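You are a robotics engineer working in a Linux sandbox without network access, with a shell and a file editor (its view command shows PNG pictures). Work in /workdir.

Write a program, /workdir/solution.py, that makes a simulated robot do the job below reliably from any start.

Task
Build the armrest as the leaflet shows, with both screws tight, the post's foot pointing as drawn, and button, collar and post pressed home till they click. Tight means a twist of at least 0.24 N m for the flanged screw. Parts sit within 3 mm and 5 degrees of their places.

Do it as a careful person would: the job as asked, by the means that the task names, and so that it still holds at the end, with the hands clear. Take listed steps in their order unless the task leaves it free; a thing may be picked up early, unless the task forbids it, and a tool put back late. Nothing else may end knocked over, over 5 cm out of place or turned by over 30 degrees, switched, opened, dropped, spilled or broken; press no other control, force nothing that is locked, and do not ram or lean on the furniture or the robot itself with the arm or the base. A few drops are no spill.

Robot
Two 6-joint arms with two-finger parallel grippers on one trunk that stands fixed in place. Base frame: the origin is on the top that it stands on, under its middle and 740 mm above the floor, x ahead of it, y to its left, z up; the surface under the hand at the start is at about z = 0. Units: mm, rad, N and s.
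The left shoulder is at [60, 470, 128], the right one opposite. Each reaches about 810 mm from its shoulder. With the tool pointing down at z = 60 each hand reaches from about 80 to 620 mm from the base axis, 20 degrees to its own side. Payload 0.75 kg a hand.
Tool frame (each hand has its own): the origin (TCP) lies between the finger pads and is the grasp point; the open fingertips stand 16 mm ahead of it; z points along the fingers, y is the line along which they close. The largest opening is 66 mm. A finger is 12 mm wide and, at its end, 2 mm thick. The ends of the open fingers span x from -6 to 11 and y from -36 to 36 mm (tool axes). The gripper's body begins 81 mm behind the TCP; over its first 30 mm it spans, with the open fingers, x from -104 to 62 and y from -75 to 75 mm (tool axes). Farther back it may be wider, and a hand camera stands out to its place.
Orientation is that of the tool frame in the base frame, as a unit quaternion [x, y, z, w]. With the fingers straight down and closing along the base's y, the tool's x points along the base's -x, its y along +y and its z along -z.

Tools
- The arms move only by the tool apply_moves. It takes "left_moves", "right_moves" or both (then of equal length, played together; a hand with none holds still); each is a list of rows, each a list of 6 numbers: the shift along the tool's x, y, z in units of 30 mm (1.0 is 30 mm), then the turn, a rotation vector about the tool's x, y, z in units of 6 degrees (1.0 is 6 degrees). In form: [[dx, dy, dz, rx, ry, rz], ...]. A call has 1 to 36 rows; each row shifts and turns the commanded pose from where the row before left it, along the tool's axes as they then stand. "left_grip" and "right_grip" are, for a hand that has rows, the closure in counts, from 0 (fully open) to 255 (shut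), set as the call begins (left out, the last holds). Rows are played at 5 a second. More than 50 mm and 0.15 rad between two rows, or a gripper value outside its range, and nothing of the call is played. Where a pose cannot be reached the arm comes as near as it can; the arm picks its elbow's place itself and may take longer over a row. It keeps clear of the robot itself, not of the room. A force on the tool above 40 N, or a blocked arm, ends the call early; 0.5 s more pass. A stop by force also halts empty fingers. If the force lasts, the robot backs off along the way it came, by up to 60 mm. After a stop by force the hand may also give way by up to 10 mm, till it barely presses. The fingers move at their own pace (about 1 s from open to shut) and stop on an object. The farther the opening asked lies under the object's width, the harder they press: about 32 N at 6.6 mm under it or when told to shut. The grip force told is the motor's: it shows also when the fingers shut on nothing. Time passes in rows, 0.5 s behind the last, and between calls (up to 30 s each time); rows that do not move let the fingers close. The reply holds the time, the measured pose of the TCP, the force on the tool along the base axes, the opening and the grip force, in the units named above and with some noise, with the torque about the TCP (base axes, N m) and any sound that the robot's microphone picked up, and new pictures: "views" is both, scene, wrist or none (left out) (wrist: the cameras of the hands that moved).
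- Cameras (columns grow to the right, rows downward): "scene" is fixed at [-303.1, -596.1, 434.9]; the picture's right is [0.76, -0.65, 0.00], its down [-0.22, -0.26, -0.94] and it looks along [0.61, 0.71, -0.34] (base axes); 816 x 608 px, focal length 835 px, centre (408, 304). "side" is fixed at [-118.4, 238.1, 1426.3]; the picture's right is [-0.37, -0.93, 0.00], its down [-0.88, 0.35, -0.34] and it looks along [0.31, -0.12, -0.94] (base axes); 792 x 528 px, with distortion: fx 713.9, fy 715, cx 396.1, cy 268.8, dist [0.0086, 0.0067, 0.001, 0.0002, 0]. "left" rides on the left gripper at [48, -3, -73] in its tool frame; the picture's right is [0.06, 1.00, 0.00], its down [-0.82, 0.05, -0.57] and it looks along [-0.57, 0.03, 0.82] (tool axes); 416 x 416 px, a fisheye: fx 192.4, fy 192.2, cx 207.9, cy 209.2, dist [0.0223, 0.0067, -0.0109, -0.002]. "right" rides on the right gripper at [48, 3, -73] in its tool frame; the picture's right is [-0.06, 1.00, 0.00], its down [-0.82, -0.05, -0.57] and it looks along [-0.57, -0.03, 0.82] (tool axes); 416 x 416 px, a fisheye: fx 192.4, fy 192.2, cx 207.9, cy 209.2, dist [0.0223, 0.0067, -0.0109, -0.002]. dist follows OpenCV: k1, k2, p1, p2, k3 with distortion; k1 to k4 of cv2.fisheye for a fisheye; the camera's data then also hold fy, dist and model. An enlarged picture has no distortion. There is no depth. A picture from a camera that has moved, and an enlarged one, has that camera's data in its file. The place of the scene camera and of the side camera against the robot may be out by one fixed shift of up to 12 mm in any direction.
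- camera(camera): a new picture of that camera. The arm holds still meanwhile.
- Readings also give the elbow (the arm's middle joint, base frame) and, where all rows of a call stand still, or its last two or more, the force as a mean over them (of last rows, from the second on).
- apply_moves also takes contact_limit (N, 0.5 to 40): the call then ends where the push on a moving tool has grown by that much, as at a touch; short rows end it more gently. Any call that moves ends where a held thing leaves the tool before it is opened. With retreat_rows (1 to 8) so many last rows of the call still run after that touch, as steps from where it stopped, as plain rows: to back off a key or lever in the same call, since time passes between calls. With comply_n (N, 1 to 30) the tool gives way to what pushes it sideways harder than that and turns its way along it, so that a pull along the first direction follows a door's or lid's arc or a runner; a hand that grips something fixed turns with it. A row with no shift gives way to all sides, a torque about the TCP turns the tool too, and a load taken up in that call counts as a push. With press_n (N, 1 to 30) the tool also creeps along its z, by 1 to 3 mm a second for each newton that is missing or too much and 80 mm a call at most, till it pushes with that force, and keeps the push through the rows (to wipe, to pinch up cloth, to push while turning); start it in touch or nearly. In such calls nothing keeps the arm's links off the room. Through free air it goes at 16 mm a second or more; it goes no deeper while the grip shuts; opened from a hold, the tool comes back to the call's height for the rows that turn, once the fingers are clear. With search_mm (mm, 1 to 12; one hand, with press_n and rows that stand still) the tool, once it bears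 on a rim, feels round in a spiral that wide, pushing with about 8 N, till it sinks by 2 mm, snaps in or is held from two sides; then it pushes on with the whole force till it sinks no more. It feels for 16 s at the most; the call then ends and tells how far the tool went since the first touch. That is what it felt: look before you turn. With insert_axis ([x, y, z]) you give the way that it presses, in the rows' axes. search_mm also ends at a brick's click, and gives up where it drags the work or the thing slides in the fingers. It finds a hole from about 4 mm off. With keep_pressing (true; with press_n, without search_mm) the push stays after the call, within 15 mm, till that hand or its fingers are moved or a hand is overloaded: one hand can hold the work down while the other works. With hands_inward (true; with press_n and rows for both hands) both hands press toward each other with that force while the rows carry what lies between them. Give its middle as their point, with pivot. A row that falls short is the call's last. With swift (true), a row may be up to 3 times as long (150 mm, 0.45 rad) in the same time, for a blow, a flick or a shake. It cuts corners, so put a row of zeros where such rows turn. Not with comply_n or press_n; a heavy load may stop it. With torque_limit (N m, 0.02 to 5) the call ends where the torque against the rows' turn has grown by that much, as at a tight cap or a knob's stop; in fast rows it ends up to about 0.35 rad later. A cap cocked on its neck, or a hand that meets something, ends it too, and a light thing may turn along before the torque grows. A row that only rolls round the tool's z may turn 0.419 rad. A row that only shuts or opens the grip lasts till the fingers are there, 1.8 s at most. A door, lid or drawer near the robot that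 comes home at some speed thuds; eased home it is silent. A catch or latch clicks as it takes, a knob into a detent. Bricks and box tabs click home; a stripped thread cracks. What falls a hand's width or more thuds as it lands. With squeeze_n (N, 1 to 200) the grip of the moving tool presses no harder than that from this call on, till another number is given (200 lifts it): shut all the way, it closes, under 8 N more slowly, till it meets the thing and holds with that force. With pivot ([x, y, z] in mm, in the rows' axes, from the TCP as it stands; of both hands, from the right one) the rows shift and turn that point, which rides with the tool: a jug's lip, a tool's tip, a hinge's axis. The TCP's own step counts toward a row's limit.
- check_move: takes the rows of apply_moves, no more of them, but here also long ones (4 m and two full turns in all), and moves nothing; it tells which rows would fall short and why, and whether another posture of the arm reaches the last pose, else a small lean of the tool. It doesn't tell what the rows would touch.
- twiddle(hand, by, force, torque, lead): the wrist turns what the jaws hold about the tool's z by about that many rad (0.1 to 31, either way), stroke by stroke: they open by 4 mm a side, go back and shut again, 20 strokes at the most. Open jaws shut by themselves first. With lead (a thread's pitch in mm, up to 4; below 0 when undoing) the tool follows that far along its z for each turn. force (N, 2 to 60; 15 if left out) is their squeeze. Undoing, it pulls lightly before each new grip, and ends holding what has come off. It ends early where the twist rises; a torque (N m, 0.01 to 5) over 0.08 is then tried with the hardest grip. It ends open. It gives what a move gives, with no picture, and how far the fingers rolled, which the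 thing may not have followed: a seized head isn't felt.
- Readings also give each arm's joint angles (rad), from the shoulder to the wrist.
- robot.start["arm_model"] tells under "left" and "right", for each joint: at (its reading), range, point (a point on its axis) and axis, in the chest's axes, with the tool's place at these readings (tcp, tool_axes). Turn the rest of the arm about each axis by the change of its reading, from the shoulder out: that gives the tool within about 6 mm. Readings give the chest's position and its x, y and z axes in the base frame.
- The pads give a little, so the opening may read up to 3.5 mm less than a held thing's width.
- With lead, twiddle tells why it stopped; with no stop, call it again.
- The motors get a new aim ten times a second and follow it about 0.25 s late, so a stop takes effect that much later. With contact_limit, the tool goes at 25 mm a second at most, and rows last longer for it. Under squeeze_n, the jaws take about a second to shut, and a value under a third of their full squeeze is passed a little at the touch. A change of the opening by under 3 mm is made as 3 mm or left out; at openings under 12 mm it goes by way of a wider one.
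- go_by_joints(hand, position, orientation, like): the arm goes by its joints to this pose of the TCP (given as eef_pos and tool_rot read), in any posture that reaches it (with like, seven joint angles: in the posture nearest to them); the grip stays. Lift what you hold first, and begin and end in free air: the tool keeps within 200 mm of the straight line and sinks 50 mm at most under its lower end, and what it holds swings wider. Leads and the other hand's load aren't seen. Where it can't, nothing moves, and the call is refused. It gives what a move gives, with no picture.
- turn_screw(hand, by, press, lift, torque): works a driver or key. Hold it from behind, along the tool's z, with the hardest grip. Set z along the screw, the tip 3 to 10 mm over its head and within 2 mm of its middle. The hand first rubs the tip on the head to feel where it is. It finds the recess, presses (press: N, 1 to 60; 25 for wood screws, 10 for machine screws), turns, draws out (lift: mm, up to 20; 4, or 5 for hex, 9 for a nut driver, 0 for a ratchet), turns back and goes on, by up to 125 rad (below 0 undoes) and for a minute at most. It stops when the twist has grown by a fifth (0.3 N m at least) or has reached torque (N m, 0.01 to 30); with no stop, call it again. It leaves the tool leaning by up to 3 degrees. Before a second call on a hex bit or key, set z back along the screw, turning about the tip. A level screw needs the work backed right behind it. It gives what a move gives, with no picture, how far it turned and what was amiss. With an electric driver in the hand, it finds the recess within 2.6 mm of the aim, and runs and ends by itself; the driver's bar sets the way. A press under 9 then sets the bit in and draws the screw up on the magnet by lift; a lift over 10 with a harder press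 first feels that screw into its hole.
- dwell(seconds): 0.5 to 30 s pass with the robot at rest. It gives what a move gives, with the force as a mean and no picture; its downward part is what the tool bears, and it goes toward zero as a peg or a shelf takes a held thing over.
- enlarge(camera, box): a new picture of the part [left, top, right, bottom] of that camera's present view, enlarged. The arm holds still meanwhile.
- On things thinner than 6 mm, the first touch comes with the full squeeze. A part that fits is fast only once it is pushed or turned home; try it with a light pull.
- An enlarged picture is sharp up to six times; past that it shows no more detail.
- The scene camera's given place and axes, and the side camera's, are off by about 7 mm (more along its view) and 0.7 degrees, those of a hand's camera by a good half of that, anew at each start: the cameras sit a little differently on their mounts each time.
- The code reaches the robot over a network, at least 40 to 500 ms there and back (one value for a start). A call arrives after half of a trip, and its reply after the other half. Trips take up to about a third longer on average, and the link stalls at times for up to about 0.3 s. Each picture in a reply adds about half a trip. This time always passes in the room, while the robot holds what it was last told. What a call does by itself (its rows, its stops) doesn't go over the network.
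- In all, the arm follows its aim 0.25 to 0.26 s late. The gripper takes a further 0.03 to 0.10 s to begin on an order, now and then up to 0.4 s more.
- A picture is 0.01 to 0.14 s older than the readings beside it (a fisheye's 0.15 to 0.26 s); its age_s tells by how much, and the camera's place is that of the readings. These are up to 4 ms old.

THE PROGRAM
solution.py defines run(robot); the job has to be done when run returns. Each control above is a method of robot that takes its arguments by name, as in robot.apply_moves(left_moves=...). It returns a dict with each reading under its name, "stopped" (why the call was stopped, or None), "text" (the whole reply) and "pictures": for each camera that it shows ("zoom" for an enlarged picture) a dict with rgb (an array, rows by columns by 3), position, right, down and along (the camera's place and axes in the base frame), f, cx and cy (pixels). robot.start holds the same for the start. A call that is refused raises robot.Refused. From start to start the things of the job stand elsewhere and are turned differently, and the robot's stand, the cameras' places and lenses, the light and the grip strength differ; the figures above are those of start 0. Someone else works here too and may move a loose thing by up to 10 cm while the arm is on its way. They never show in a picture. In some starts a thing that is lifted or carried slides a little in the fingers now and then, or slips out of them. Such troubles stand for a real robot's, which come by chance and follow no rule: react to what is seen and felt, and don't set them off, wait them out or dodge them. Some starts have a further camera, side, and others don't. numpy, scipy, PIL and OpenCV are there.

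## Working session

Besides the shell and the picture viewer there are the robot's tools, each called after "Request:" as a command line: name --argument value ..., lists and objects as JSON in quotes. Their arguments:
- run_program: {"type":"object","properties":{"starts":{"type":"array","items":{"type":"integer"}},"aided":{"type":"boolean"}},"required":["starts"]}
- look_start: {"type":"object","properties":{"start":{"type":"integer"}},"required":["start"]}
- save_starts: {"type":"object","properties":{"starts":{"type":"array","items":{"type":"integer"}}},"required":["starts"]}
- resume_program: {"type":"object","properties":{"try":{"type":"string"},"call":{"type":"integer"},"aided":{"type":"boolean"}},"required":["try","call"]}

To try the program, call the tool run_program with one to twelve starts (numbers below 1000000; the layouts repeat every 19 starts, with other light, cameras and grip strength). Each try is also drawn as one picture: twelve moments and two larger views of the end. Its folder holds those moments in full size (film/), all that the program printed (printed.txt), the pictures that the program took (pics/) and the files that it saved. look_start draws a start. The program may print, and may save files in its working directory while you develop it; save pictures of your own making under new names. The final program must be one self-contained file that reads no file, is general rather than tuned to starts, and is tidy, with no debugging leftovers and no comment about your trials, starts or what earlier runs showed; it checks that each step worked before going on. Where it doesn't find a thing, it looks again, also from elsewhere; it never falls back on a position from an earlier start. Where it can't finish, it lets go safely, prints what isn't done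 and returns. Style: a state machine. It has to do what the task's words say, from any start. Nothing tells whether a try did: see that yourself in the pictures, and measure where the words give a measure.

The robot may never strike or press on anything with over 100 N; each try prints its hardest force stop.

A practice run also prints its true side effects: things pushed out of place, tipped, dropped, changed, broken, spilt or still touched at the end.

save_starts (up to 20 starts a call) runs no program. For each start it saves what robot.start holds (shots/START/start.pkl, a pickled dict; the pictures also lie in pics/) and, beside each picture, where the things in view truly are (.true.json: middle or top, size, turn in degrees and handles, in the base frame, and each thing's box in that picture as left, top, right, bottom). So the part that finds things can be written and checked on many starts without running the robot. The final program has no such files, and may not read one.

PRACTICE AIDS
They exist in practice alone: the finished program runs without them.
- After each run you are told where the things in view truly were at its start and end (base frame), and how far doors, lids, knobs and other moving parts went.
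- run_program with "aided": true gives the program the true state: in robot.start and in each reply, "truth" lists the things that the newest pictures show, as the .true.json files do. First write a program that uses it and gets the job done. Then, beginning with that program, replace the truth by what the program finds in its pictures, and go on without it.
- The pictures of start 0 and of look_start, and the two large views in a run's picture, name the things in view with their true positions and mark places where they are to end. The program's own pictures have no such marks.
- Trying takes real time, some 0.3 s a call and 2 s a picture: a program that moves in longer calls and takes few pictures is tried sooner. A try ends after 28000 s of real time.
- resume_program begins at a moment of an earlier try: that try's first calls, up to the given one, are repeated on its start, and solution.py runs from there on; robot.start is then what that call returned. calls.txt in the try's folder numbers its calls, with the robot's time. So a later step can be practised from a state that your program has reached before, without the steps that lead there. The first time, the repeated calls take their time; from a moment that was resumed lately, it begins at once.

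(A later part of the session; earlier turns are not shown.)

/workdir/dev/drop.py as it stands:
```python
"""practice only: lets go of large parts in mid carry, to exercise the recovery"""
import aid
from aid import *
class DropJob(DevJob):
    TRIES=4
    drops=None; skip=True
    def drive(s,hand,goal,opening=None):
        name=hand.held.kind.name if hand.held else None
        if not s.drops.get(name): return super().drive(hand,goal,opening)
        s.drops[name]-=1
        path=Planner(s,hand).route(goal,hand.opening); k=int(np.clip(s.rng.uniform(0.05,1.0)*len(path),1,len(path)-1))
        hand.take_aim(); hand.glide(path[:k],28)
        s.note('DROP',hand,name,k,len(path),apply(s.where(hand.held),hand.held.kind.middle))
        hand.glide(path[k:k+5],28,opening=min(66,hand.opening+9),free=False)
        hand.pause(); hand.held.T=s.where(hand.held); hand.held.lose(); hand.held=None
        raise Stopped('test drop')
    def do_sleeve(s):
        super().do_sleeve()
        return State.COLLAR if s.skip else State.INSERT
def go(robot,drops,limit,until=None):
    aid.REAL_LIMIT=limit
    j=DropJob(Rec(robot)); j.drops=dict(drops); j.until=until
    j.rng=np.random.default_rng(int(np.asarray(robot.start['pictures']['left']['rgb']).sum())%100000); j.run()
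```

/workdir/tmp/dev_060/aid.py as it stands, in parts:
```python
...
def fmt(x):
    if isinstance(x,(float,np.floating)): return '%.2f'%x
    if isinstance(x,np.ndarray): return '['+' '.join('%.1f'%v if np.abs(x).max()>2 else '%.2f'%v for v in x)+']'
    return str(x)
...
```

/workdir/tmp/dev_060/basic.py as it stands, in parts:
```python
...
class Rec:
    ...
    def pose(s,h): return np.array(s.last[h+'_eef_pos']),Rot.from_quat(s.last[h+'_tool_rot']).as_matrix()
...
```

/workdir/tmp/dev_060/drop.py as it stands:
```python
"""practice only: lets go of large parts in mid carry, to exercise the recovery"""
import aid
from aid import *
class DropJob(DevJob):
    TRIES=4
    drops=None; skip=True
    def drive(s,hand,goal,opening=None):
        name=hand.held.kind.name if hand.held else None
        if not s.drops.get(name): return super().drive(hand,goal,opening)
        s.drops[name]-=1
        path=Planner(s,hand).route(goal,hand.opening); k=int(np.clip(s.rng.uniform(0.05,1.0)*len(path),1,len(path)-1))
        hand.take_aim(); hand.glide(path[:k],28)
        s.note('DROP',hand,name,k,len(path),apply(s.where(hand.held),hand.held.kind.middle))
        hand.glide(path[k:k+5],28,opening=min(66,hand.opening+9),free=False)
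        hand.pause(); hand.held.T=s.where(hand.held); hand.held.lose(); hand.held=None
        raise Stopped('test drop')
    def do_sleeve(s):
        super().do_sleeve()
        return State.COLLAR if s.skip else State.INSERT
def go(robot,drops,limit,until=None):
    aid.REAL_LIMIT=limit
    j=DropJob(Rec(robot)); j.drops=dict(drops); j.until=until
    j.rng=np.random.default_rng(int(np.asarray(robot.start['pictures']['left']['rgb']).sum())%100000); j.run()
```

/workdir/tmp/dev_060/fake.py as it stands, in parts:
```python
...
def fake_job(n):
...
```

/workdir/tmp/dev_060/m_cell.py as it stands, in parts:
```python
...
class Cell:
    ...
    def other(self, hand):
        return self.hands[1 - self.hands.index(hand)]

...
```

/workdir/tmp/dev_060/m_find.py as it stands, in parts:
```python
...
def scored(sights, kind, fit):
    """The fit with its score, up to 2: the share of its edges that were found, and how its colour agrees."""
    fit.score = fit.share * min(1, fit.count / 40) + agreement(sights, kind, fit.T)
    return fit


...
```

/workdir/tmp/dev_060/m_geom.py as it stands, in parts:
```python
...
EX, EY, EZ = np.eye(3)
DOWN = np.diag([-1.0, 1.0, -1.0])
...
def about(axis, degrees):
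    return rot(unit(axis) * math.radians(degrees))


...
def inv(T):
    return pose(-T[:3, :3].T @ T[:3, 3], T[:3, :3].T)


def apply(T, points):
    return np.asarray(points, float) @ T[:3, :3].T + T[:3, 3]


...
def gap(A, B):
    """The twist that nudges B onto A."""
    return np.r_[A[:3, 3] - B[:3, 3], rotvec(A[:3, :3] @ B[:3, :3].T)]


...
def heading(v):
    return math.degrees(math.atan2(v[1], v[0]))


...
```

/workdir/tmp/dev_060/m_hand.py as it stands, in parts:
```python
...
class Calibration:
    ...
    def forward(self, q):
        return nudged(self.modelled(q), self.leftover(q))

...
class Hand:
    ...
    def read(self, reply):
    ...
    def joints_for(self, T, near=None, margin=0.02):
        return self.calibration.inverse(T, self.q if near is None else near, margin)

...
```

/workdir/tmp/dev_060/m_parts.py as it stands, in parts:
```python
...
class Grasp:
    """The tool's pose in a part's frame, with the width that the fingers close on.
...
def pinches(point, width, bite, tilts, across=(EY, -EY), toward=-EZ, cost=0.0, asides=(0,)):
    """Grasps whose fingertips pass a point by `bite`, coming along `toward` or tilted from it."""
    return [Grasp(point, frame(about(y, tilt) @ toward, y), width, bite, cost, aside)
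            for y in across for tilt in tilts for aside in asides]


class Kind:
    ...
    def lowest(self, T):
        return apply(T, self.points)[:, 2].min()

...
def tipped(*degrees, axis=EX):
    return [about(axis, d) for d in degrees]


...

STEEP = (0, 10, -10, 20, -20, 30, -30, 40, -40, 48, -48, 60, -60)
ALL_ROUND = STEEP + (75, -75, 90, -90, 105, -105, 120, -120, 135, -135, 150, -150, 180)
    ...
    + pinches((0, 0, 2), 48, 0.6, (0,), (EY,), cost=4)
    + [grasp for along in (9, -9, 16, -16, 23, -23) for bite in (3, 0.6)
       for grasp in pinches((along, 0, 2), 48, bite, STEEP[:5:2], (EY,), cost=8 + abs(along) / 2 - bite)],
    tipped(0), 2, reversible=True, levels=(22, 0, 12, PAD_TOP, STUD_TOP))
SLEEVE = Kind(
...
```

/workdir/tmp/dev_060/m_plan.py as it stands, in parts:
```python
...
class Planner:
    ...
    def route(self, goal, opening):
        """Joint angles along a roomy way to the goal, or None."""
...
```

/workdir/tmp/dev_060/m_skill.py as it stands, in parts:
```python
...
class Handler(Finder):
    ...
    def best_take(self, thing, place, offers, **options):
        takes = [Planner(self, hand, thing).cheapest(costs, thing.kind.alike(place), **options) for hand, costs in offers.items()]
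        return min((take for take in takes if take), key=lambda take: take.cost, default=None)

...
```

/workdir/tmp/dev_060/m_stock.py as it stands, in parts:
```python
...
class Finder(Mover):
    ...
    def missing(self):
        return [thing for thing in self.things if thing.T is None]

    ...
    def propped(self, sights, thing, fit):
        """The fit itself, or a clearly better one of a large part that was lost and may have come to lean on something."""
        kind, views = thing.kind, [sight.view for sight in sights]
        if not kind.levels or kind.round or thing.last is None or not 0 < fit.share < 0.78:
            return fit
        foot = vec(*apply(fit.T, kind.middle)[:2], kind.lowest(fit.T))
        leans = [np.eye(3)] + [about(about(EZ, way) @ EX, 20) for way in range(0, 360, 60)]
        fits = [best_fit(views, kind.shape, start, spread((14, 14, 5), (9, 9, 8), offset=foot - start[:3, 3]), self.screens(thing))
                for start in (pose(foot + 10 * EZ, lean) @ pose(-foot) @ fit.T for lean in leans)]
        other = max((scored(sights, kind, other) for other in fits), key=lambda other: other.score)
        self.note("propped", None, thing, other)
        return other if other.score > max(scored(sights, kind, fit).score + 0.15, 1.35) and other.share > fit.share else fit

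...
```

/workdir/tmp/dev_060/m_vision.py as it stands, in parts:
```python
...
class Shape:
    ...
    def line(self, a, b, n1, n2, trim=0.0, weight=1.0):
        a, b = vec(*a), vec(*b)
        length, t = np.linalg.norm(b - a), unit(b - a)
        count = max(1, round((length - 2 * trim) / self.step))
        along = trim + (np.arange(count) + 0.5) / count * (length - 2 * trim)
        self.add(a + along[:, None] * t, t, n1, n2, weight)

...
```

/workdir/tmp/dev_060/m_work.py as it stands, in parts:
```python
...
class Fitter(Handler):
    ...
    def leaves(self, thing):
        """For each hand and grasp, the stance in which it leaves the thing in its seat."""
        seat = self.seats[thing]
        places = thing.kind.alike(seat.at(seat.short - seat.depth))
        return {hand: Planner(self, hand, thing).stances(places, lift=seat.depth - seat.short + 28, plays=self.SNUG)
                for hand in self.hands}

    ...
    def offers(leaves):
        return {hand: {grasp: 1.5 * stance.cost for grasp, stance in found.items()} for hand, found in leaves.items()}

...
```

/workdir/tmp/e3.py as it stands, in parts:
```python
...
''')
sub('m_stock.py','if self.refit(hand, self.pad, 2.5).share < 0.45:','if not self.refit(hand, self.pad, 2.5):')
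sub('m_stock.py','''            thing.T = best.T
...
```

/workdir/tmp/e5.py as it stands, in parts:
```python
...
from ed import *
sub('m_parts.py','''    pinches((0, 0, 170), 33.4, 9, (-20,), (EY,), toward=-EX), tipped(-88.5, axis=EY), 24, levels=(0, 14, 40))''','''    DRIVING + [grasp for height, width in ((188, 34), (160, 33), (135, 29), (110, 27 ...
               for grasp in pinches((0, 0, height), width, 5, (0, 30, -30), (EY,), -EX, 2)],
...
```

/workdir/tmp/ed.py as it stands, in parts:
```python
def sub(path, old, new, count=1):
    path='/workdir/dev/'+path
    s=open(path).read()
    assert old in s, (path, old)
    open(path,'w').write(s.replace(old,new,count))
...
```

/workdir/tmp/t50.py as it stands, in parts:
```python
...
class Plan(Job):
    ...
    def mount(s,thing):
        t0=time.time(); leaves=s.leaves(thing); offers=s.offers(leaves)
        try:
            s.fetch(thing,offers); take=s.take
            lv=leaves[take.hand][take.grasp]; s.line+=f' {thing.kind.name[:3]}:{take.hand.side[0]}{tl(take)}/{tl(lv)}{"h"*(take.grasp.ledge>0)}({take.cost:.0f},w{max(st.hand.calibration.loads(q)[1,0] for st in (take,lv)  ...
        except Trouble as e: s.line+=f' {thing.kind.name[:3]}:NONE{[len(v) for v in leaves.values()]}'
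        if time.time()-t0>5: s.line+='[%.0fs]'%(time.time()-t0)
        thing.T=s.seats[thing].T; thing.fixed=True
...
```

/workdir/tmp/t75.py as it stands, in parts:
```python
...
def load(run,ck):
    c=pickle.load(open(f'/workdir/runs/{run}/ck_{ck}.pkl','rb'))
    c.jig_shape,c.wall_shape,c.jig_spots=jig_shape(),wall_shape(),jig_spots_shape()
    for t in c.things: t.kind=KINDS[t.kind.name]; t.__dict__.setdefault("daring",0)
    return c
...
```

```bash
cd /workdir; for s in 6 7; do grep -v "jig\|checkpoint" runs/061_start$s/log.txt | sed -n '/state  PLATE/,$p' | cut -c1-190 | head -16; done; cat tmp/t111.py; cat tmp/t50.py
```

```text
59 95s state  PLATE
65 109s refit r pad sh 0.87 n 102 sc 0.00 moved [0.06 -0.22 0.03 0.02 0.00 -0.01] p [390.5 -24.1 44.0] tilt 0 ERR [0.1 -0.2 13.0] yaw -90 tilt 0 z 12.0 #12
65 109s pick l plate 48 0.00 1.41 62
70 116s inspect l plate sh 0.93 n 632 sc 1.88 moved [0.09 0.20 -0.15 -0.03 0.19 -0.14] p [379.3 181.4 23.8] tilt 0 ERR [0.17 0.29 -0.15] yaw 0 tilt 0 z 22.0 #13
72 120s at grasp l [0.65 -0.47 -0.46] [0.1 -0.9 2.6]
74 123s closed l 47.40 31.60 48
75 125s leave l 0.02 0.94 56
81 130s refit l pad sh 0.00 n 0 sc 0.00 moved [0.00 0.00 0.00 0.00 0.00 0.00] p [390.5 -24.1 44.0] tilt 0 ERR [0.1 -0.2 13.0] yaw -90 tilt 0 z 12.0 #14
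81 130s hold l plate sh 0.97 n 291 sc 0.00 moved [0.02 -0.18 0.42 0.08 -0.18 -0.01] p [389.9 -23.7 79.9] tilt 0 ERR [0.41 0.14 -0.14] yaw -90 tilt 0 z 77.0 #15
85 134s refit l pad sh 0.76 n 63 sc 0.00 moved [-0.06 0.38 0.02 0.00 -0.00 0.01] p [390.5 -23.7 44.1] tilt 0 ERR [-0.0 0.2 13.1] yaw -90 tilt 0 z 12.0 #16
85 134s hold l plate sh 0.93 n 262 sc 0.00 moved [-0.02 0.01 -0.15 0.03 0.12 -0.05] p [389.6 -23.8 56.1] tilt 0 ERR [0.13 0.08 0.14] yaw -90 tilt 0 z 54.0 #17
90 139s lowered l -1.43 [-0.4 0.2 2.6] [-1.0 0.7 -8.4]
95 143s confirm l plate sh 0.99 n 561 sc 0.00 moved [-0.68 0.45 0.01 -0.14 0.06 0.05] p [389.8 -23.2 40.1] tilt 0 ERR [0.32 -0.39 0.07] yaw -90 tilt 0 z 38.0 #18
95 143s refit l plate sh 0.99 n 561 sc 0.00 moved [-0.68 0.46 0.04 -0.04 0.00 0.05] p [389.8 -23.2 40.1] tilt 0 ERR [0.32 -0.37 0.09] yaw -90 tilt 0 z 38.0 #19
95 143s state  SLEEVE
57 95s state  PLATE
63 113s refit r pad sh 0.88 n 104 sc 0.00 moved [0.15 -0.38 0.03 0.02 -0.00 -0.02] p [405.8 -16.7 44.0] tilt 0 ERR [0.2 -0.4 13.0] yaw -90 tilt 0 z 12.0 #11
63 113s pick l plate 48 0.00 3.17 62
68 120s inspect l plate sh 0.98 n 479 sc 1.82 moved [-0.18 0.23 -0.20 0.34 -0.19 -0.13] p [394.4 188.9 23.8] tilt 0 ERR [-0.11 0.21 -0.20] yaw 0 tilt 0 z 22.0 #12
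75 129s at grasp l [0.16 -0.58 -0.33] [-1.9 2.5 1.7]
77 131s closed l 47.20 31.70 48
78 133s leave l 0.02 2.11 56
84 138s refit l pad sh 0.00 n 0 sc 0.00 moved [0.00 0.00 0.00 0.00 0.00 0.00] p [405.8 -16.7 44.0] tilt 0 ERR [0.2 -0.4 13.0] yaw -90 tilt 0 z 12.0 #13
84 138s hold l plate sh 0.97 n 278 sc 0.00 moved [-0.17 0.06 0.43 -0.01 -0.20 -0.25] p [406.6 -15.8 78.7] tilt 0 ERR [-0.05 0.47 -0.29] yaw 90 tilt 0 z 77.0 #14
88 142s refit l pad sh 0.75 n 3 sc 0.00 moved [0.5 -2.0 -0.0 -0.0 0.0 -0.1] p [406.3 -18.7 44.0] tilt 0 ERR [0.6 -2.4 13.0] yaw -90 tilt 0 z 12.0 #15
88 142s hold l plate sh 0.94 n 259 sc 0.00 moved [-0.07 0.10 -0.13 0.03 0.06 -0.04] p [406.2 -16.2 57.3] tilt 0 ERR [0.55 0.12 0.27] yaw 90 tilt 0 z 55.0 #16
99 152s lowered l 5.15 [-5.1 8.1 6.5] [0.86 -0.96 -1.85]
100 155s rubbed l -1.89 [-4.1 4.9 -1.1] [0.6 0.2 -8.9]
105 159s confirm l plate sh 1.00 n 413 sc 0.00 moved [0.74 0.01 0.13 0.23 -0.19 -0.27] p [406.5 -16.7 40.2] tilt 0 ERR [-0.11 -0.37 0.17] yaw 90 tilt 0 z 38.0 #17
105 159s refit l plate sh 1.00 n 417 sc 0.00 moved [0.74 0.33 0.02 0.01 -0.00 -0.27] p [406.6 -16.3 40.0] tilt 0 ERR [-0.10 -0.05 0.05] yaw 90 tilt 0 z 38.0 #18
105 159s state  SLEEVE
"""Monte Carlo: plate lying flat on the pad, on studs, on rack or bench; can some hand take it?"""
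import sys; sys.path.insert(0,'/workdir/dev')
from fake import *
rng=np.random.default_rng(int(sys.argv[1])); t0=time.time(); tally=collections.Counter(); jobs={}
while time.time()-t0<float(sys.argv[2]):
    n=int(rng.integers(19))
    c=jobs.setdefault(n,None) or fake_job(n); jobs[n]=c; c.note=lambda *a:None
    if c.missing(): continue
    th=c.plate; keep=th.T
    p=apply(c.jig,(rng.uniform(-40,40),rng.uniform(-30,118),38)); th.T=pose(p,about(EZ,rng.uniform(0,180)))
    loc=apply(inv(th.T),apply(c.jig,np.array([(0,85,40.),(0,-85,40.)])))
    if np.all((np.abs(loc[:,0])>108.5)|(np.abs(loc[:,1])>30.4)):
        L=c.leaves(th); off=c.offers(L)
        take=c.best_take(th,th.T,off); st=''
        if not take:
            th.daring=2; take=c.best_take(th,th.T,off); th.daring=0; st='strained'
        tally[st,abs(take.grasp.point[0]) if take else None]+=1
        if not take: print(n,fmt(p-c.jig[:3,3]),heading(th.T[:3,0]),loc.round())
    th.T=keep
print(sorted(tally.items(),key=str))
import sys; sys.path.insert(0,'/workdir/dev')
from fake import *
class Plan(Job):
    def note(s,*a): pass
    def find_studs(s): pass
    def search(s,*a): pass
    def pick(s,thing,take): s.take=take; return True
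    def shift(s,thing,p):
        p=p[1:]
        s.line+=f' <{thing.kind.name[:3]} {p[0].hand.side[0]}{tl(p[0])}/{tl(p[1])} z{p[0].grasp.point[2]:.0f} to {fmt(apply(p[1].place,thing.kind.middle)[:2].round())} tilt {angle(p[1].place[:3,2],EZ):.0f}>'
        thing.T=p[1].place; s.shifts=getattr(s,'shifts',0)+1
        if thing.kind is SCREW and 100>angle(thing.T[:3,2],EZ)>70: thing.T=pose(thing.middle*(1,1,0),about(EZ,heading(thing.T[:3,2])+90))@SCREW.rests[1]
    def mount(s,thing):
        t0=time.time(); leaves=s.leaves(thing); offers=s.offers(leaves)
        try:
            s.fetch(thing,offers); take=s.take
            lv=leaves[take.hand][take.grasp]; s.line+=f' {thing.kind.name[:3]}:{take.hand.side[0]}{tl(take)}/{tl(lv)}{"h"*(take.grasp.ledge>0)}({take.cost:.0f},w{max(st.hand.calibration.loads(q)[1,0] for st in (take,lv) for q in (st.q,st.lifted))*100:.0f})'
        except Trouble as e: s.line+=f' {thing.kind.name[:3]}:NONE{[len(v) for v in leaves.values()]}'
        if time.time()-t0>5: s.line+='[%.0fs]'%(time.time()-t0)
        thing.T=s.seats[thing].T; thing.fixed=True
tl=lambda st:'%.0f'%angle(st.T[:3,2],-EZ)
def dry(c,name,driver=True):
    c.__class__=Plan; c.line=name
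    if c.missing(): print(name,'missing',[t.kind.name for t in c.missing()]); return
    t0=time.time()
    try: c.do_arrange()
    except Trouble as e: c.line+=f' ARR:{e}'
    c.line+=' A[%.0fs]'%(time.time()-t0)
    for f in (c.do_plate,c.do_sleeve,c.do_insert): f()
    if driver:
        h=c.hands[1]; take=c.best_take(c.driver,c.driver.T,{h:dict.fromkeys(DRIVING,0)}); c.line+=' drv:'+('%.0f'%take.cost if take else 'NONE')
    for f in (c.do_spring,c.do_button,c.do_collar,c.do_post): f()
    print(c.line,flush=True)
if __name__=='__main__':
    for n in (range(int(sys.argv[1]),19,2) if len(sys.argv)==2 else map(int,sys.argv[2:])): dry(fake_job(n),f'{n:2d}')
```

```bash
cd /workdir && cat > tmp/e1.py <<'E'
from ed import *
sub('m_parts.py','''    + [grasp for along in (9, -9, 16, -16, 23, -23) for bite in (3, 0.6)
       for grasp in pinches((along, 0, 2), 48, bite, STEEP[:5:2], (EY,), cost=8 + abs(along) / 2 - bite)],
    tipped(0), 2, reversible=True, levels=''','''    + [grasp for along in ALONG[1:] for bite in (3, 0.6)
       for grasp in pinches((along, 0, 2), 48, bite, STEEP[:5:2], (EY,), cost=8 + 2.4 * abs(along) ** 0.5 - bite)]
    + [edgewise(along, roll) for along in ALONG[:1] + ALONG[7:] for roll in (14, -14, 26, -26)],
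    tipped(0), 2, reversible=True, topples=tipped(14, 26), levels=''')
sub('m_parts.py','''STEEP = (0, 10''','''def edgewise(along, roll):
    """A grasp of the plate where it leans on a long edge: the tool is rolled against it and just passes that edge."""
    sine, cosine = abs(math.sin(math.radians(roll))), math.cos(math.radians(roll))
    return Grasp((along, 0, 2), about(EX, roll) @ DOWN, 48 * cosine + 4 * sine, 24 * sine + 0.3, 12 + abs(roll) / 2 + abs(along) / 8)


ALONG = (0, 9, -9, 16, -16, 23, -23, 35, -35, 50, -50, 65, -65, 80, -80, 94, -94)
STEEP = (0, 10''')
sub('m_stock.py','not 0 < fit.share < 0.78','not 0 < fit.share < 0.86')
sub('m_stock.py','''scored(sights, kind, fit).score + 0.15, 1.35) and other.share > fit.share else fit''','''scored(sights, kind, fit).score, 1.35) and other.share > fit.share + 0.06 else fit''')
E
cd tmp && python e1.py; cat ../dev/fake.py; grep -n "^DOWN" ../dev/m_*.py; sed -n '/^class Shape/,/def line/p;/def solid/,/^    def entry/p' ../dev/m_vision.py | head -70
cat > t120.py <<'E'
"""drops along the planned carry, in a box model of the bench; saves resting poses"""
import sys; sys.path.insert(0,'/workdir/dev')
from t50 import *
import mujoco, pickle
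f3=lambda v:' '.join('%.6f'%x for x in v)
quat=lambda R:f3(np.roll(Rotation.from_matrix(R).as_quat(),1))
def geoms(shape,T=np.eye(4)):
    s=''.join(f'<geom type="box" pos="{f3(apply(T,m)/1e3)}" quat="{quat(T[:3,:3])}" size="{f3(np.maximum(h,.5)/1e3)}"/>' for m,h in shape.boxes)
    return s+''.join(f'<geom type="cylinder" pos="{f3(apply(T,(x,y,(a+b)/2))/1e3)}" quat="{quat(T[:3,:3])}" size="{r/1e3} {max(b-a,1)/2e3}"/>' for x,y,r,a,b in shape.drums)
def fall(c,th,T,v,w):
    fixed=geoms(c.jig_shape,c.jig)+''.join(geoms(t.kind.shape,t.T) for t in c.things if t.T is not None and t is not th and (t.fixed or t.kind.levels))
    m=mujoco.MjModel.from_xml_string(f'<mujoco><option timestep="0.001" cone="elliptic"/><default><geom friction="0.6 0.005 0.0001" solref="0.005 1"/></default><worldbody><geom type="plane" size="2 2 .1"/>{fixed}<body pos="{f3(T[:3,3]/1e3)}" quat="{quat(T[:3,:3])}"><freejoint/>{geoms(th.kind.shape)}</body></worldbody></mujoco>')
    d=mujoco.MjData(m); d.qvel[:3]=v/1e3; d.qvel[3:]=T[:3,:3].T@w
    mujoco.mj_step(m,d,1500)
    return pose(d.qpos[:3]*1e3,Rotation.from_quat(np.roll(d.qpos[3:7],-1)).as_matrix())
def stage(n,name):
    c=fake_job(n); c.__class__=Plan; c.line=''
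    if c.missing(): return None,None
    th=getattr(c,name); parts=list(c.seats)
    for p in parts[:parts.index(th)]: p.T=c.seats[p].T; p.fixed=True
    return c,th
if __name__=='__main__':
    name=sys.argv[1]; rng=np.random.default_rng(1); out=[]
    for n in range(19):
        c,th=stage(n,name)
        if c is None: continue
        L=c.leaves(th); take=c.best_take(th,th.T,c.offers(L))
        if not take: continue
        h=take.hand; h.q=take.lifted; h.held=th; h.hold=inv(take.grasp.tool); o=c.other(h); o.q=o.joints_for(c.PARKED[o.side],Planner.POSTURE)
        path=Planner(c,h).route(L[h][take.grasp].lifted,take.grasp.width)
        if path is None: continue
        Ts=[h.calibration.forward(q)@h.hold for q in [h.q]+path]
        for _ in range(int(sys.argv[2])):
            k=rng.integers(len(Ts)-1); g=gap(Ts[k+1],Ts[k]); dt=0.2*max(np.linalg.norm(g[:3])/28,np.degrees(np.linalg.norm(g[3:]))/7.5)
            out.append((n,k,len(Ts),fall(c,th,Ts[k],g[:3]/dt+rng.normal(0,20,3),g[3:]/dt+rng.normal(0,.5,3))))
    pickle.dump(out,open(f'drops_{name}.pkl','wb')); print(name,len(out))
E
cat > t121.py <<'E'
from t120 import *
name=sys.argv[1]; D=pickle.load(open(f'drops_{name}.pkl','rb'))[int(sys.argv[2])::int(sys.argv[3])]; tally=collections.Counter(); t0=time.time(); bad=[]
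for i,(n,k,N,T) in enumerate(D):
    if time.time()-t0>float(sys.argv[4]): break
    c,th=stage(n,name); th.T=T; loc=inv(c.jig)@T
    c.line=f'{n} {k}/{N} mid {fmt(apply(loc,th.kind.middle).round())} yaw {heading(loc[:3,0]):.0f} up {fmt(loc[2,:3])}'; c.mount(th)
    ok='NONE' not in c.line; tally['fail' if not ok else 'shift' if '<' in c.line else 'direct',th.daring]+=1
    if not ok or '-v' in sys.argv and '<' in c.line: print(c.line[:220],flush=True)
print(sorted(tally.items()))
E
(python t120.py plate 6 > o1.txt 2>&1; python t120.py post 5 >> o1.txt 2>&1 ) & python t120.py sleeve 5 > o2.txt 2>&1; wait; cat o1.txt o2.txt
```

```text
"""dry run of planning only"""
from aid import *
import json,glob
class FakeRobot:
    Refused=Exception
    def __init__(s,n):
        s.start=pickle.load(open(f'/workdir/shots/{n}/start.pkl','rb')); seen={}
        for f in glob.glob(f'/workdir/shots/{n}/pics/*.true.json'):
            for t in json.load(open(f))['things']: seen[(t['name'],tuple(t['centre']))]=t
        s.start['truth']=list(seen.values())
def fake_job(n):
    r=FakeRobot(n); c=Job(r); screws=list(c.screws)
    for t in r.start['truth']:
        p=vec(*t['centre']); R=about(EZ,t['yaw'])
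        if t['name']=='leaflet': c.leaflet.T=pose((p[0],p[1],0),about(EZ,t['yaw']+90))@pose((-96.5,0,0))
        elif t['name']=='cross screwdriver': c.driver.T=driver_pose(t)
        elif t['name']=='arm pad': c.jig=pose(p*(1,1,0)); c.pad.T=c.jig.copy()
        elif t['name']=='arm post':
            fs=[f for f in glob.glob('/workdir/tmp/big_*.pkl') if int(f.split('start')[-1][:-4])%19==n%19]
            if fs:
                M=pickle.load(open('/workdir/runs/'+fs[0].split('big_')[1][:-4]+'/survey.pkl','rb'))['M']
                c.post.T=inv(M)@dict(pickle.load(open(fs[0],'rb')))['post']
            else:
                R=about(EZ,304 if n==0 else t['yaw'])@about(EY,-88.5); c.post.T=pose(p-R@POST.middle,R)
        elif t['name'] in NAMES:
            kind=NAMES[t['name']]; th=screws.pop() if kind is SCREW else [x for x in c.things if x.kind is kind][0]
            rest=min(kind.rests,key=lambda T:abs(angle(T[:3,2],EZ)-t['tilt']))
            th.T=pose((p[0],p[1],min(LEVELS,key=lambda l:abs(l-t['foot_top_z'][0]))),R)@rest
    return c
../dev/m_geom.py:18:DOWN = np.diag([-1.0, 1.0, -1.0])
class Shape:
    """A rigid thing: points along its edges, and the boxes and cylinders that it fills.

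    In a picture all its edges together may lie about `swell` mm farther out or in."""

    def __init__(self, step=2.0, swell=0.2):
        self.step, self.swell = step, swell
        self.rows = np.zeros((0, 13))      # point, tangent, the two faces' normals, weight
        self.limbs = []                    # upright round walls: x, y, z0, z1, both radii, weight
        self.boxes = []                    # middle, half sizes
        self.drums = []                    # x, y, radius, z0, z1

    def add(self, points, tangents, n1, n2, weight):
        parts = [np.broadcast_to(np.asarray(a, float), points.shape) for a in (points, tangents, n1, n2)]
        self.rows = np.r_[self.rows, np.c_[np.hstack(parts), np.full(len(points), weight)]]

    def line(self, a, b, n1, n2, trim=0.0, weight=1.0):
    def solid(self, x, y, z0, z1, a, b):
        self.boxes.append((vec(x, y, (z0 + z1) / 2), vec(a, b, (z1 - z0) / 2)))

    def block(self, x, y, z0, z1, a, b, trim=0.0, weight=1.0, foot=True, inset=0.0):
        self.solid(x, y, z0, z1, a, b)
        self.rectangle(x, y, z1, a, b, 1, 1, trim, weight)
        if foot:
            self.rectangle(x, y, z0, a, b, -1, 1, trim, weight)
        for s in (1, -1):
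            for t in (1, -1):
                cx, cy = x + s * (a - inset), y + t * (b - inset)
                self.line((cx, cy, z0), (cx, cy, z1), s * EX, t * EY, 0.5, weight)

    def tube(self, z0, z1, a, b, bevel):
        """Fills a block whose top has the bevelled mouth that takes the post."""
        self.rectangle(0, 0, z1, 20.6 + bevel, 10.6 + bevel, out=-1, weight=0.5)
        self.rectangle(0, 0, z1 - bevel, 20.6, 10.6, out=-1, weight=0.7)
        self.solid(0, 0, z0, z1 - 2.5, a, b)
        for s in (1, -1):
            self.solid(s * (a + 23) / 2, 0, z1 - 3.5, z1, (a - 23) / 2, b)
            self.solid(0, s * (b + 13) / 2, z1 - 3.5, z1, a, (b - 13) / 2)

    def drum(self, x, y, z0, z1, radius, weight=1.0):
        self.drums.append(vec(x, y, radius, z0, z1))
        if weight:
            self.limbs.append((x, y, z0, z1, radius, radius, weight))

    def lathe(self, profile, weight=1.0):
        """A body turned about z, given by heights and radii."""
        for (z0, r0), (z1, r1) in zip(profile, profile[1:]):
            self.drums.append(vec(0, 0, min(r0, r1), z0, z1))
            self.limbs.append((0, 0, z0, z1, r0, r1, weight))

    def ball(self):
        """The middle and radius of a ball round all that the shape fills."""
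        solids = self.boxes + [(vec(x, y, (z0 + z1) / 2), vec(r, r, (z1 - z0) / 2)) for x, y, r, z0, z1 in self.drums]
        low, high = np.min([m - h for m, h in solids], 0), np.max([m + h for m, h in solids], 0)
        return (low + high) / 2, np.linalg.norm(high - low) / 2

    def edges(self, eye):
        """Points, tangents, outward directions and weights of the edges that face the eye."""
        P, n1, n2 = self.rows[:, :3], self.rows[:, 6:9], self.rows[:, 9:12]
        sight = unit(eye - P)
        keep = np.maximum((sight * n1).sum(1), (sight * n2).sum(1)) > 0.06
        out = [np.c_[self.rows[keep, :6], (n1 + n2)[keep], self.rows[keep, 12]]]
        for x, y, z0, z1, r0, r1, weight in self.limbs:
            slope = (r1 - r0) / (z1 - z0)
            cosine = (r0 + slope * (eye[2] - z0)) / (math.hypot(eye[0] - x, eye[1] - y) + 1e-9)
            if abs(cosine) < 0.75:
                count = max(2, round(math.hypot(z1 - z0, r1 - r0) / self.step))
                along = (np.arange(count)[:, None] + 0.5) / count * (z1 - z0)
                for side in (1, -1):
                    a = math.atan2(eye[1] - y, eye[0] - x) + side * math.acos(cosine)
plate 114
post 60
sleeve 95
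```

```bash
cd /workdir/tmp && (python t121.py plate 0 2 100 -v > o1.txt 2>&1 & python t121.py plate 1 2 100 -v > o2.txt 2>&1; wait); cat o1.txt o2.txt
```

```text
8 5/32 mid [-0.0 172.0 15.0] yaw 2 up [0.00 0.56 0.83] <pla l8/0 z2 to [140.0 210.0] tilt 26> <pla l0/0 z2 to [140.0 210.0] tilt 26> <pla l0/0 z2 to [140.0 210.0] tilt 26> <pla l0/0 z2 to [140.0 210.0] tilt 26> <pla l0/0
[(('direct', 0), 26), (('fail', 0), 1)]
12 5/32 mid [-1.0 172.0 15.0] yaw 1 up [0.00 0.54 0.84] <pla l6/0 z2 to [155.0 165.0] tilt 26> <pla l12/0 z2 to [155.0 165.0] tilt 14> pla:l14/0(56,w83)[19s]
[(('direct', 0), 56), (('shift', 0), 1)]
```

```bash
cd /workdir/tmp && python - <<'E'
s=open('t50.py').read()
s=s.replace("        if thing.kind is SCREW and 100>","        if thing.kind is PLATE: thing.T=pose(thing.middle*(1,1,0),about(EZ,heading(thing.T[:3,0])))\n        if thing.kind is SCREW and 100>")
open('t50.py','w').write(s)
E
cat > t122.py <<'E'
from t120 import *
cases=[(6,(-7.5,168.6,13.5),0,30),(6,(-7.5,168.6,13.5),0,30),(13,(-8.5,154.6,16),1,-36),(7,(-9,164.5,13),0,29),(9,(11.8,165,19),-11,4),(11,(-2,163.2,20),-6,5),(8,(0,172,15),2,34),(0,(-10,167,13),0,29),(15,(-10,160,15),0,-33)]
for n,mid,yaw,roll in cases[int(sys.argv[1])::2]:
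    c,th=stage(n,'plate'); R=about(EZ,yaw)@about(EX,roll); th.T=c.jig@pose(vec(*mid)-R@PLATE.middle,R)
    c.line=f'{n} {mid} {roll} low {PLATE.lowest(th.T):.1f}'
    sh=c.shift
    def shift(thing,p):
        c.line+=f' (along {p[1].grasp.point[0]} w{p[1].grasp.width:.1f} d{thing.daring} open {p[1].opening})'; sh(thing,p)
    c.shift=shift
    c.mount(th); print(c.line[:260],c.take.grasp.point if hasattr(c,'take') else '',flush=True)
E
(python t122.py 0 > o1.txt 2>&1 & python t122.py 1 > o2.txt 2>&1; wait); cat o1.txt o2.txt
```

```text
6 (-7.5, 168.6, 13.5) 30 low -0.2 (along 94.0 w44.9 d0 open 59) <pla l4/0 z2 to [155.0 165.0] tilt 26> pla:l10/10(41,w82)[5s] [-9.  0.  2.]
13 (-8.5, 154.6, 16) -36 low 0.3 (along 94.0 w44.9 d0 open 55) <pla l10/0 z2 to [500.0 405.0] tilt 26> pla:l10/10(41,w82)[7s] [-9.  0.  2.]
9 (11.8, 165, 19) 4 low 15.3 pla:l4/0(58,w62) [-50.   0.   2.]
8 (0, 172, 15) 34 low -0.1 (along -94.0 w44.9 d0 open 55) <pla l8/0 z2 to [140.0 210.0] tilt 26> pla:l10/10(41,w82) [-9.  0.  2.]
15 (-10, 160, 15) -33 low 0.3 (along 94.0 w47.5 d1 open 58) <pla l19/0 z2 to [545.0 375.0] tilt 14> pla:l0/0(12,w80)[8s] [0. 0. 2.]
6 (-7.5, 168.6, 13.5) 30 low -0.2 (along 94.0 w44.9 d0 open 59) <pla l4/0 z2 to [155.0 165.0] tilt 26> pla:l10/10(41,w82)[5s] [-9.  0.  2.]
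7 (-9, 164.5, 13) 29 low -0.4 (along 94.0 w44.9 d0 open 59) <pla l3/0 z2 to [155.0 165.0] tilt 26> pla:l10/10(41,w82)[5s] [-9.  0.  2.]
11 (-2, 163.2, 20) 5 low 15.9 pla:l11/10(52,w79) [-35.   0.   2.]
0 (-10, 167, 13) 29 low -0.4 (along 94.0 w44.9 d0 open 59) <pla l3/0 z2 to [545.0 420.0] tilt 26> pla:l0/0(11,w76) [0. 0. 2.]
```

```bash
cd /workdir && sed -i 's/s.rng.uniform(0.05,1.0)/s.rng.uniform(*s.span)/; s/    drops=None; skip=True/    drops=None; skip=True; span=(0.05,1.0)/' dev/drop.py && cat > solution.py <<'E'
import sys; sys.path.insert(0,'/workdir/dev')
from drop import *
DropJob.span=(0.17,0.42)
def run(robot): go(robot,dict(plate=1),700,until='SLEEVE')
E
cd tmp && (nohup sh -c 'python t121.py sleeve 0 1 300 > o1.txt 2>&1; python t121.py post 0 1 400 > o2.txt 2>&1' >/dev/null 2>&1 &)
```

```text
(no output)
```

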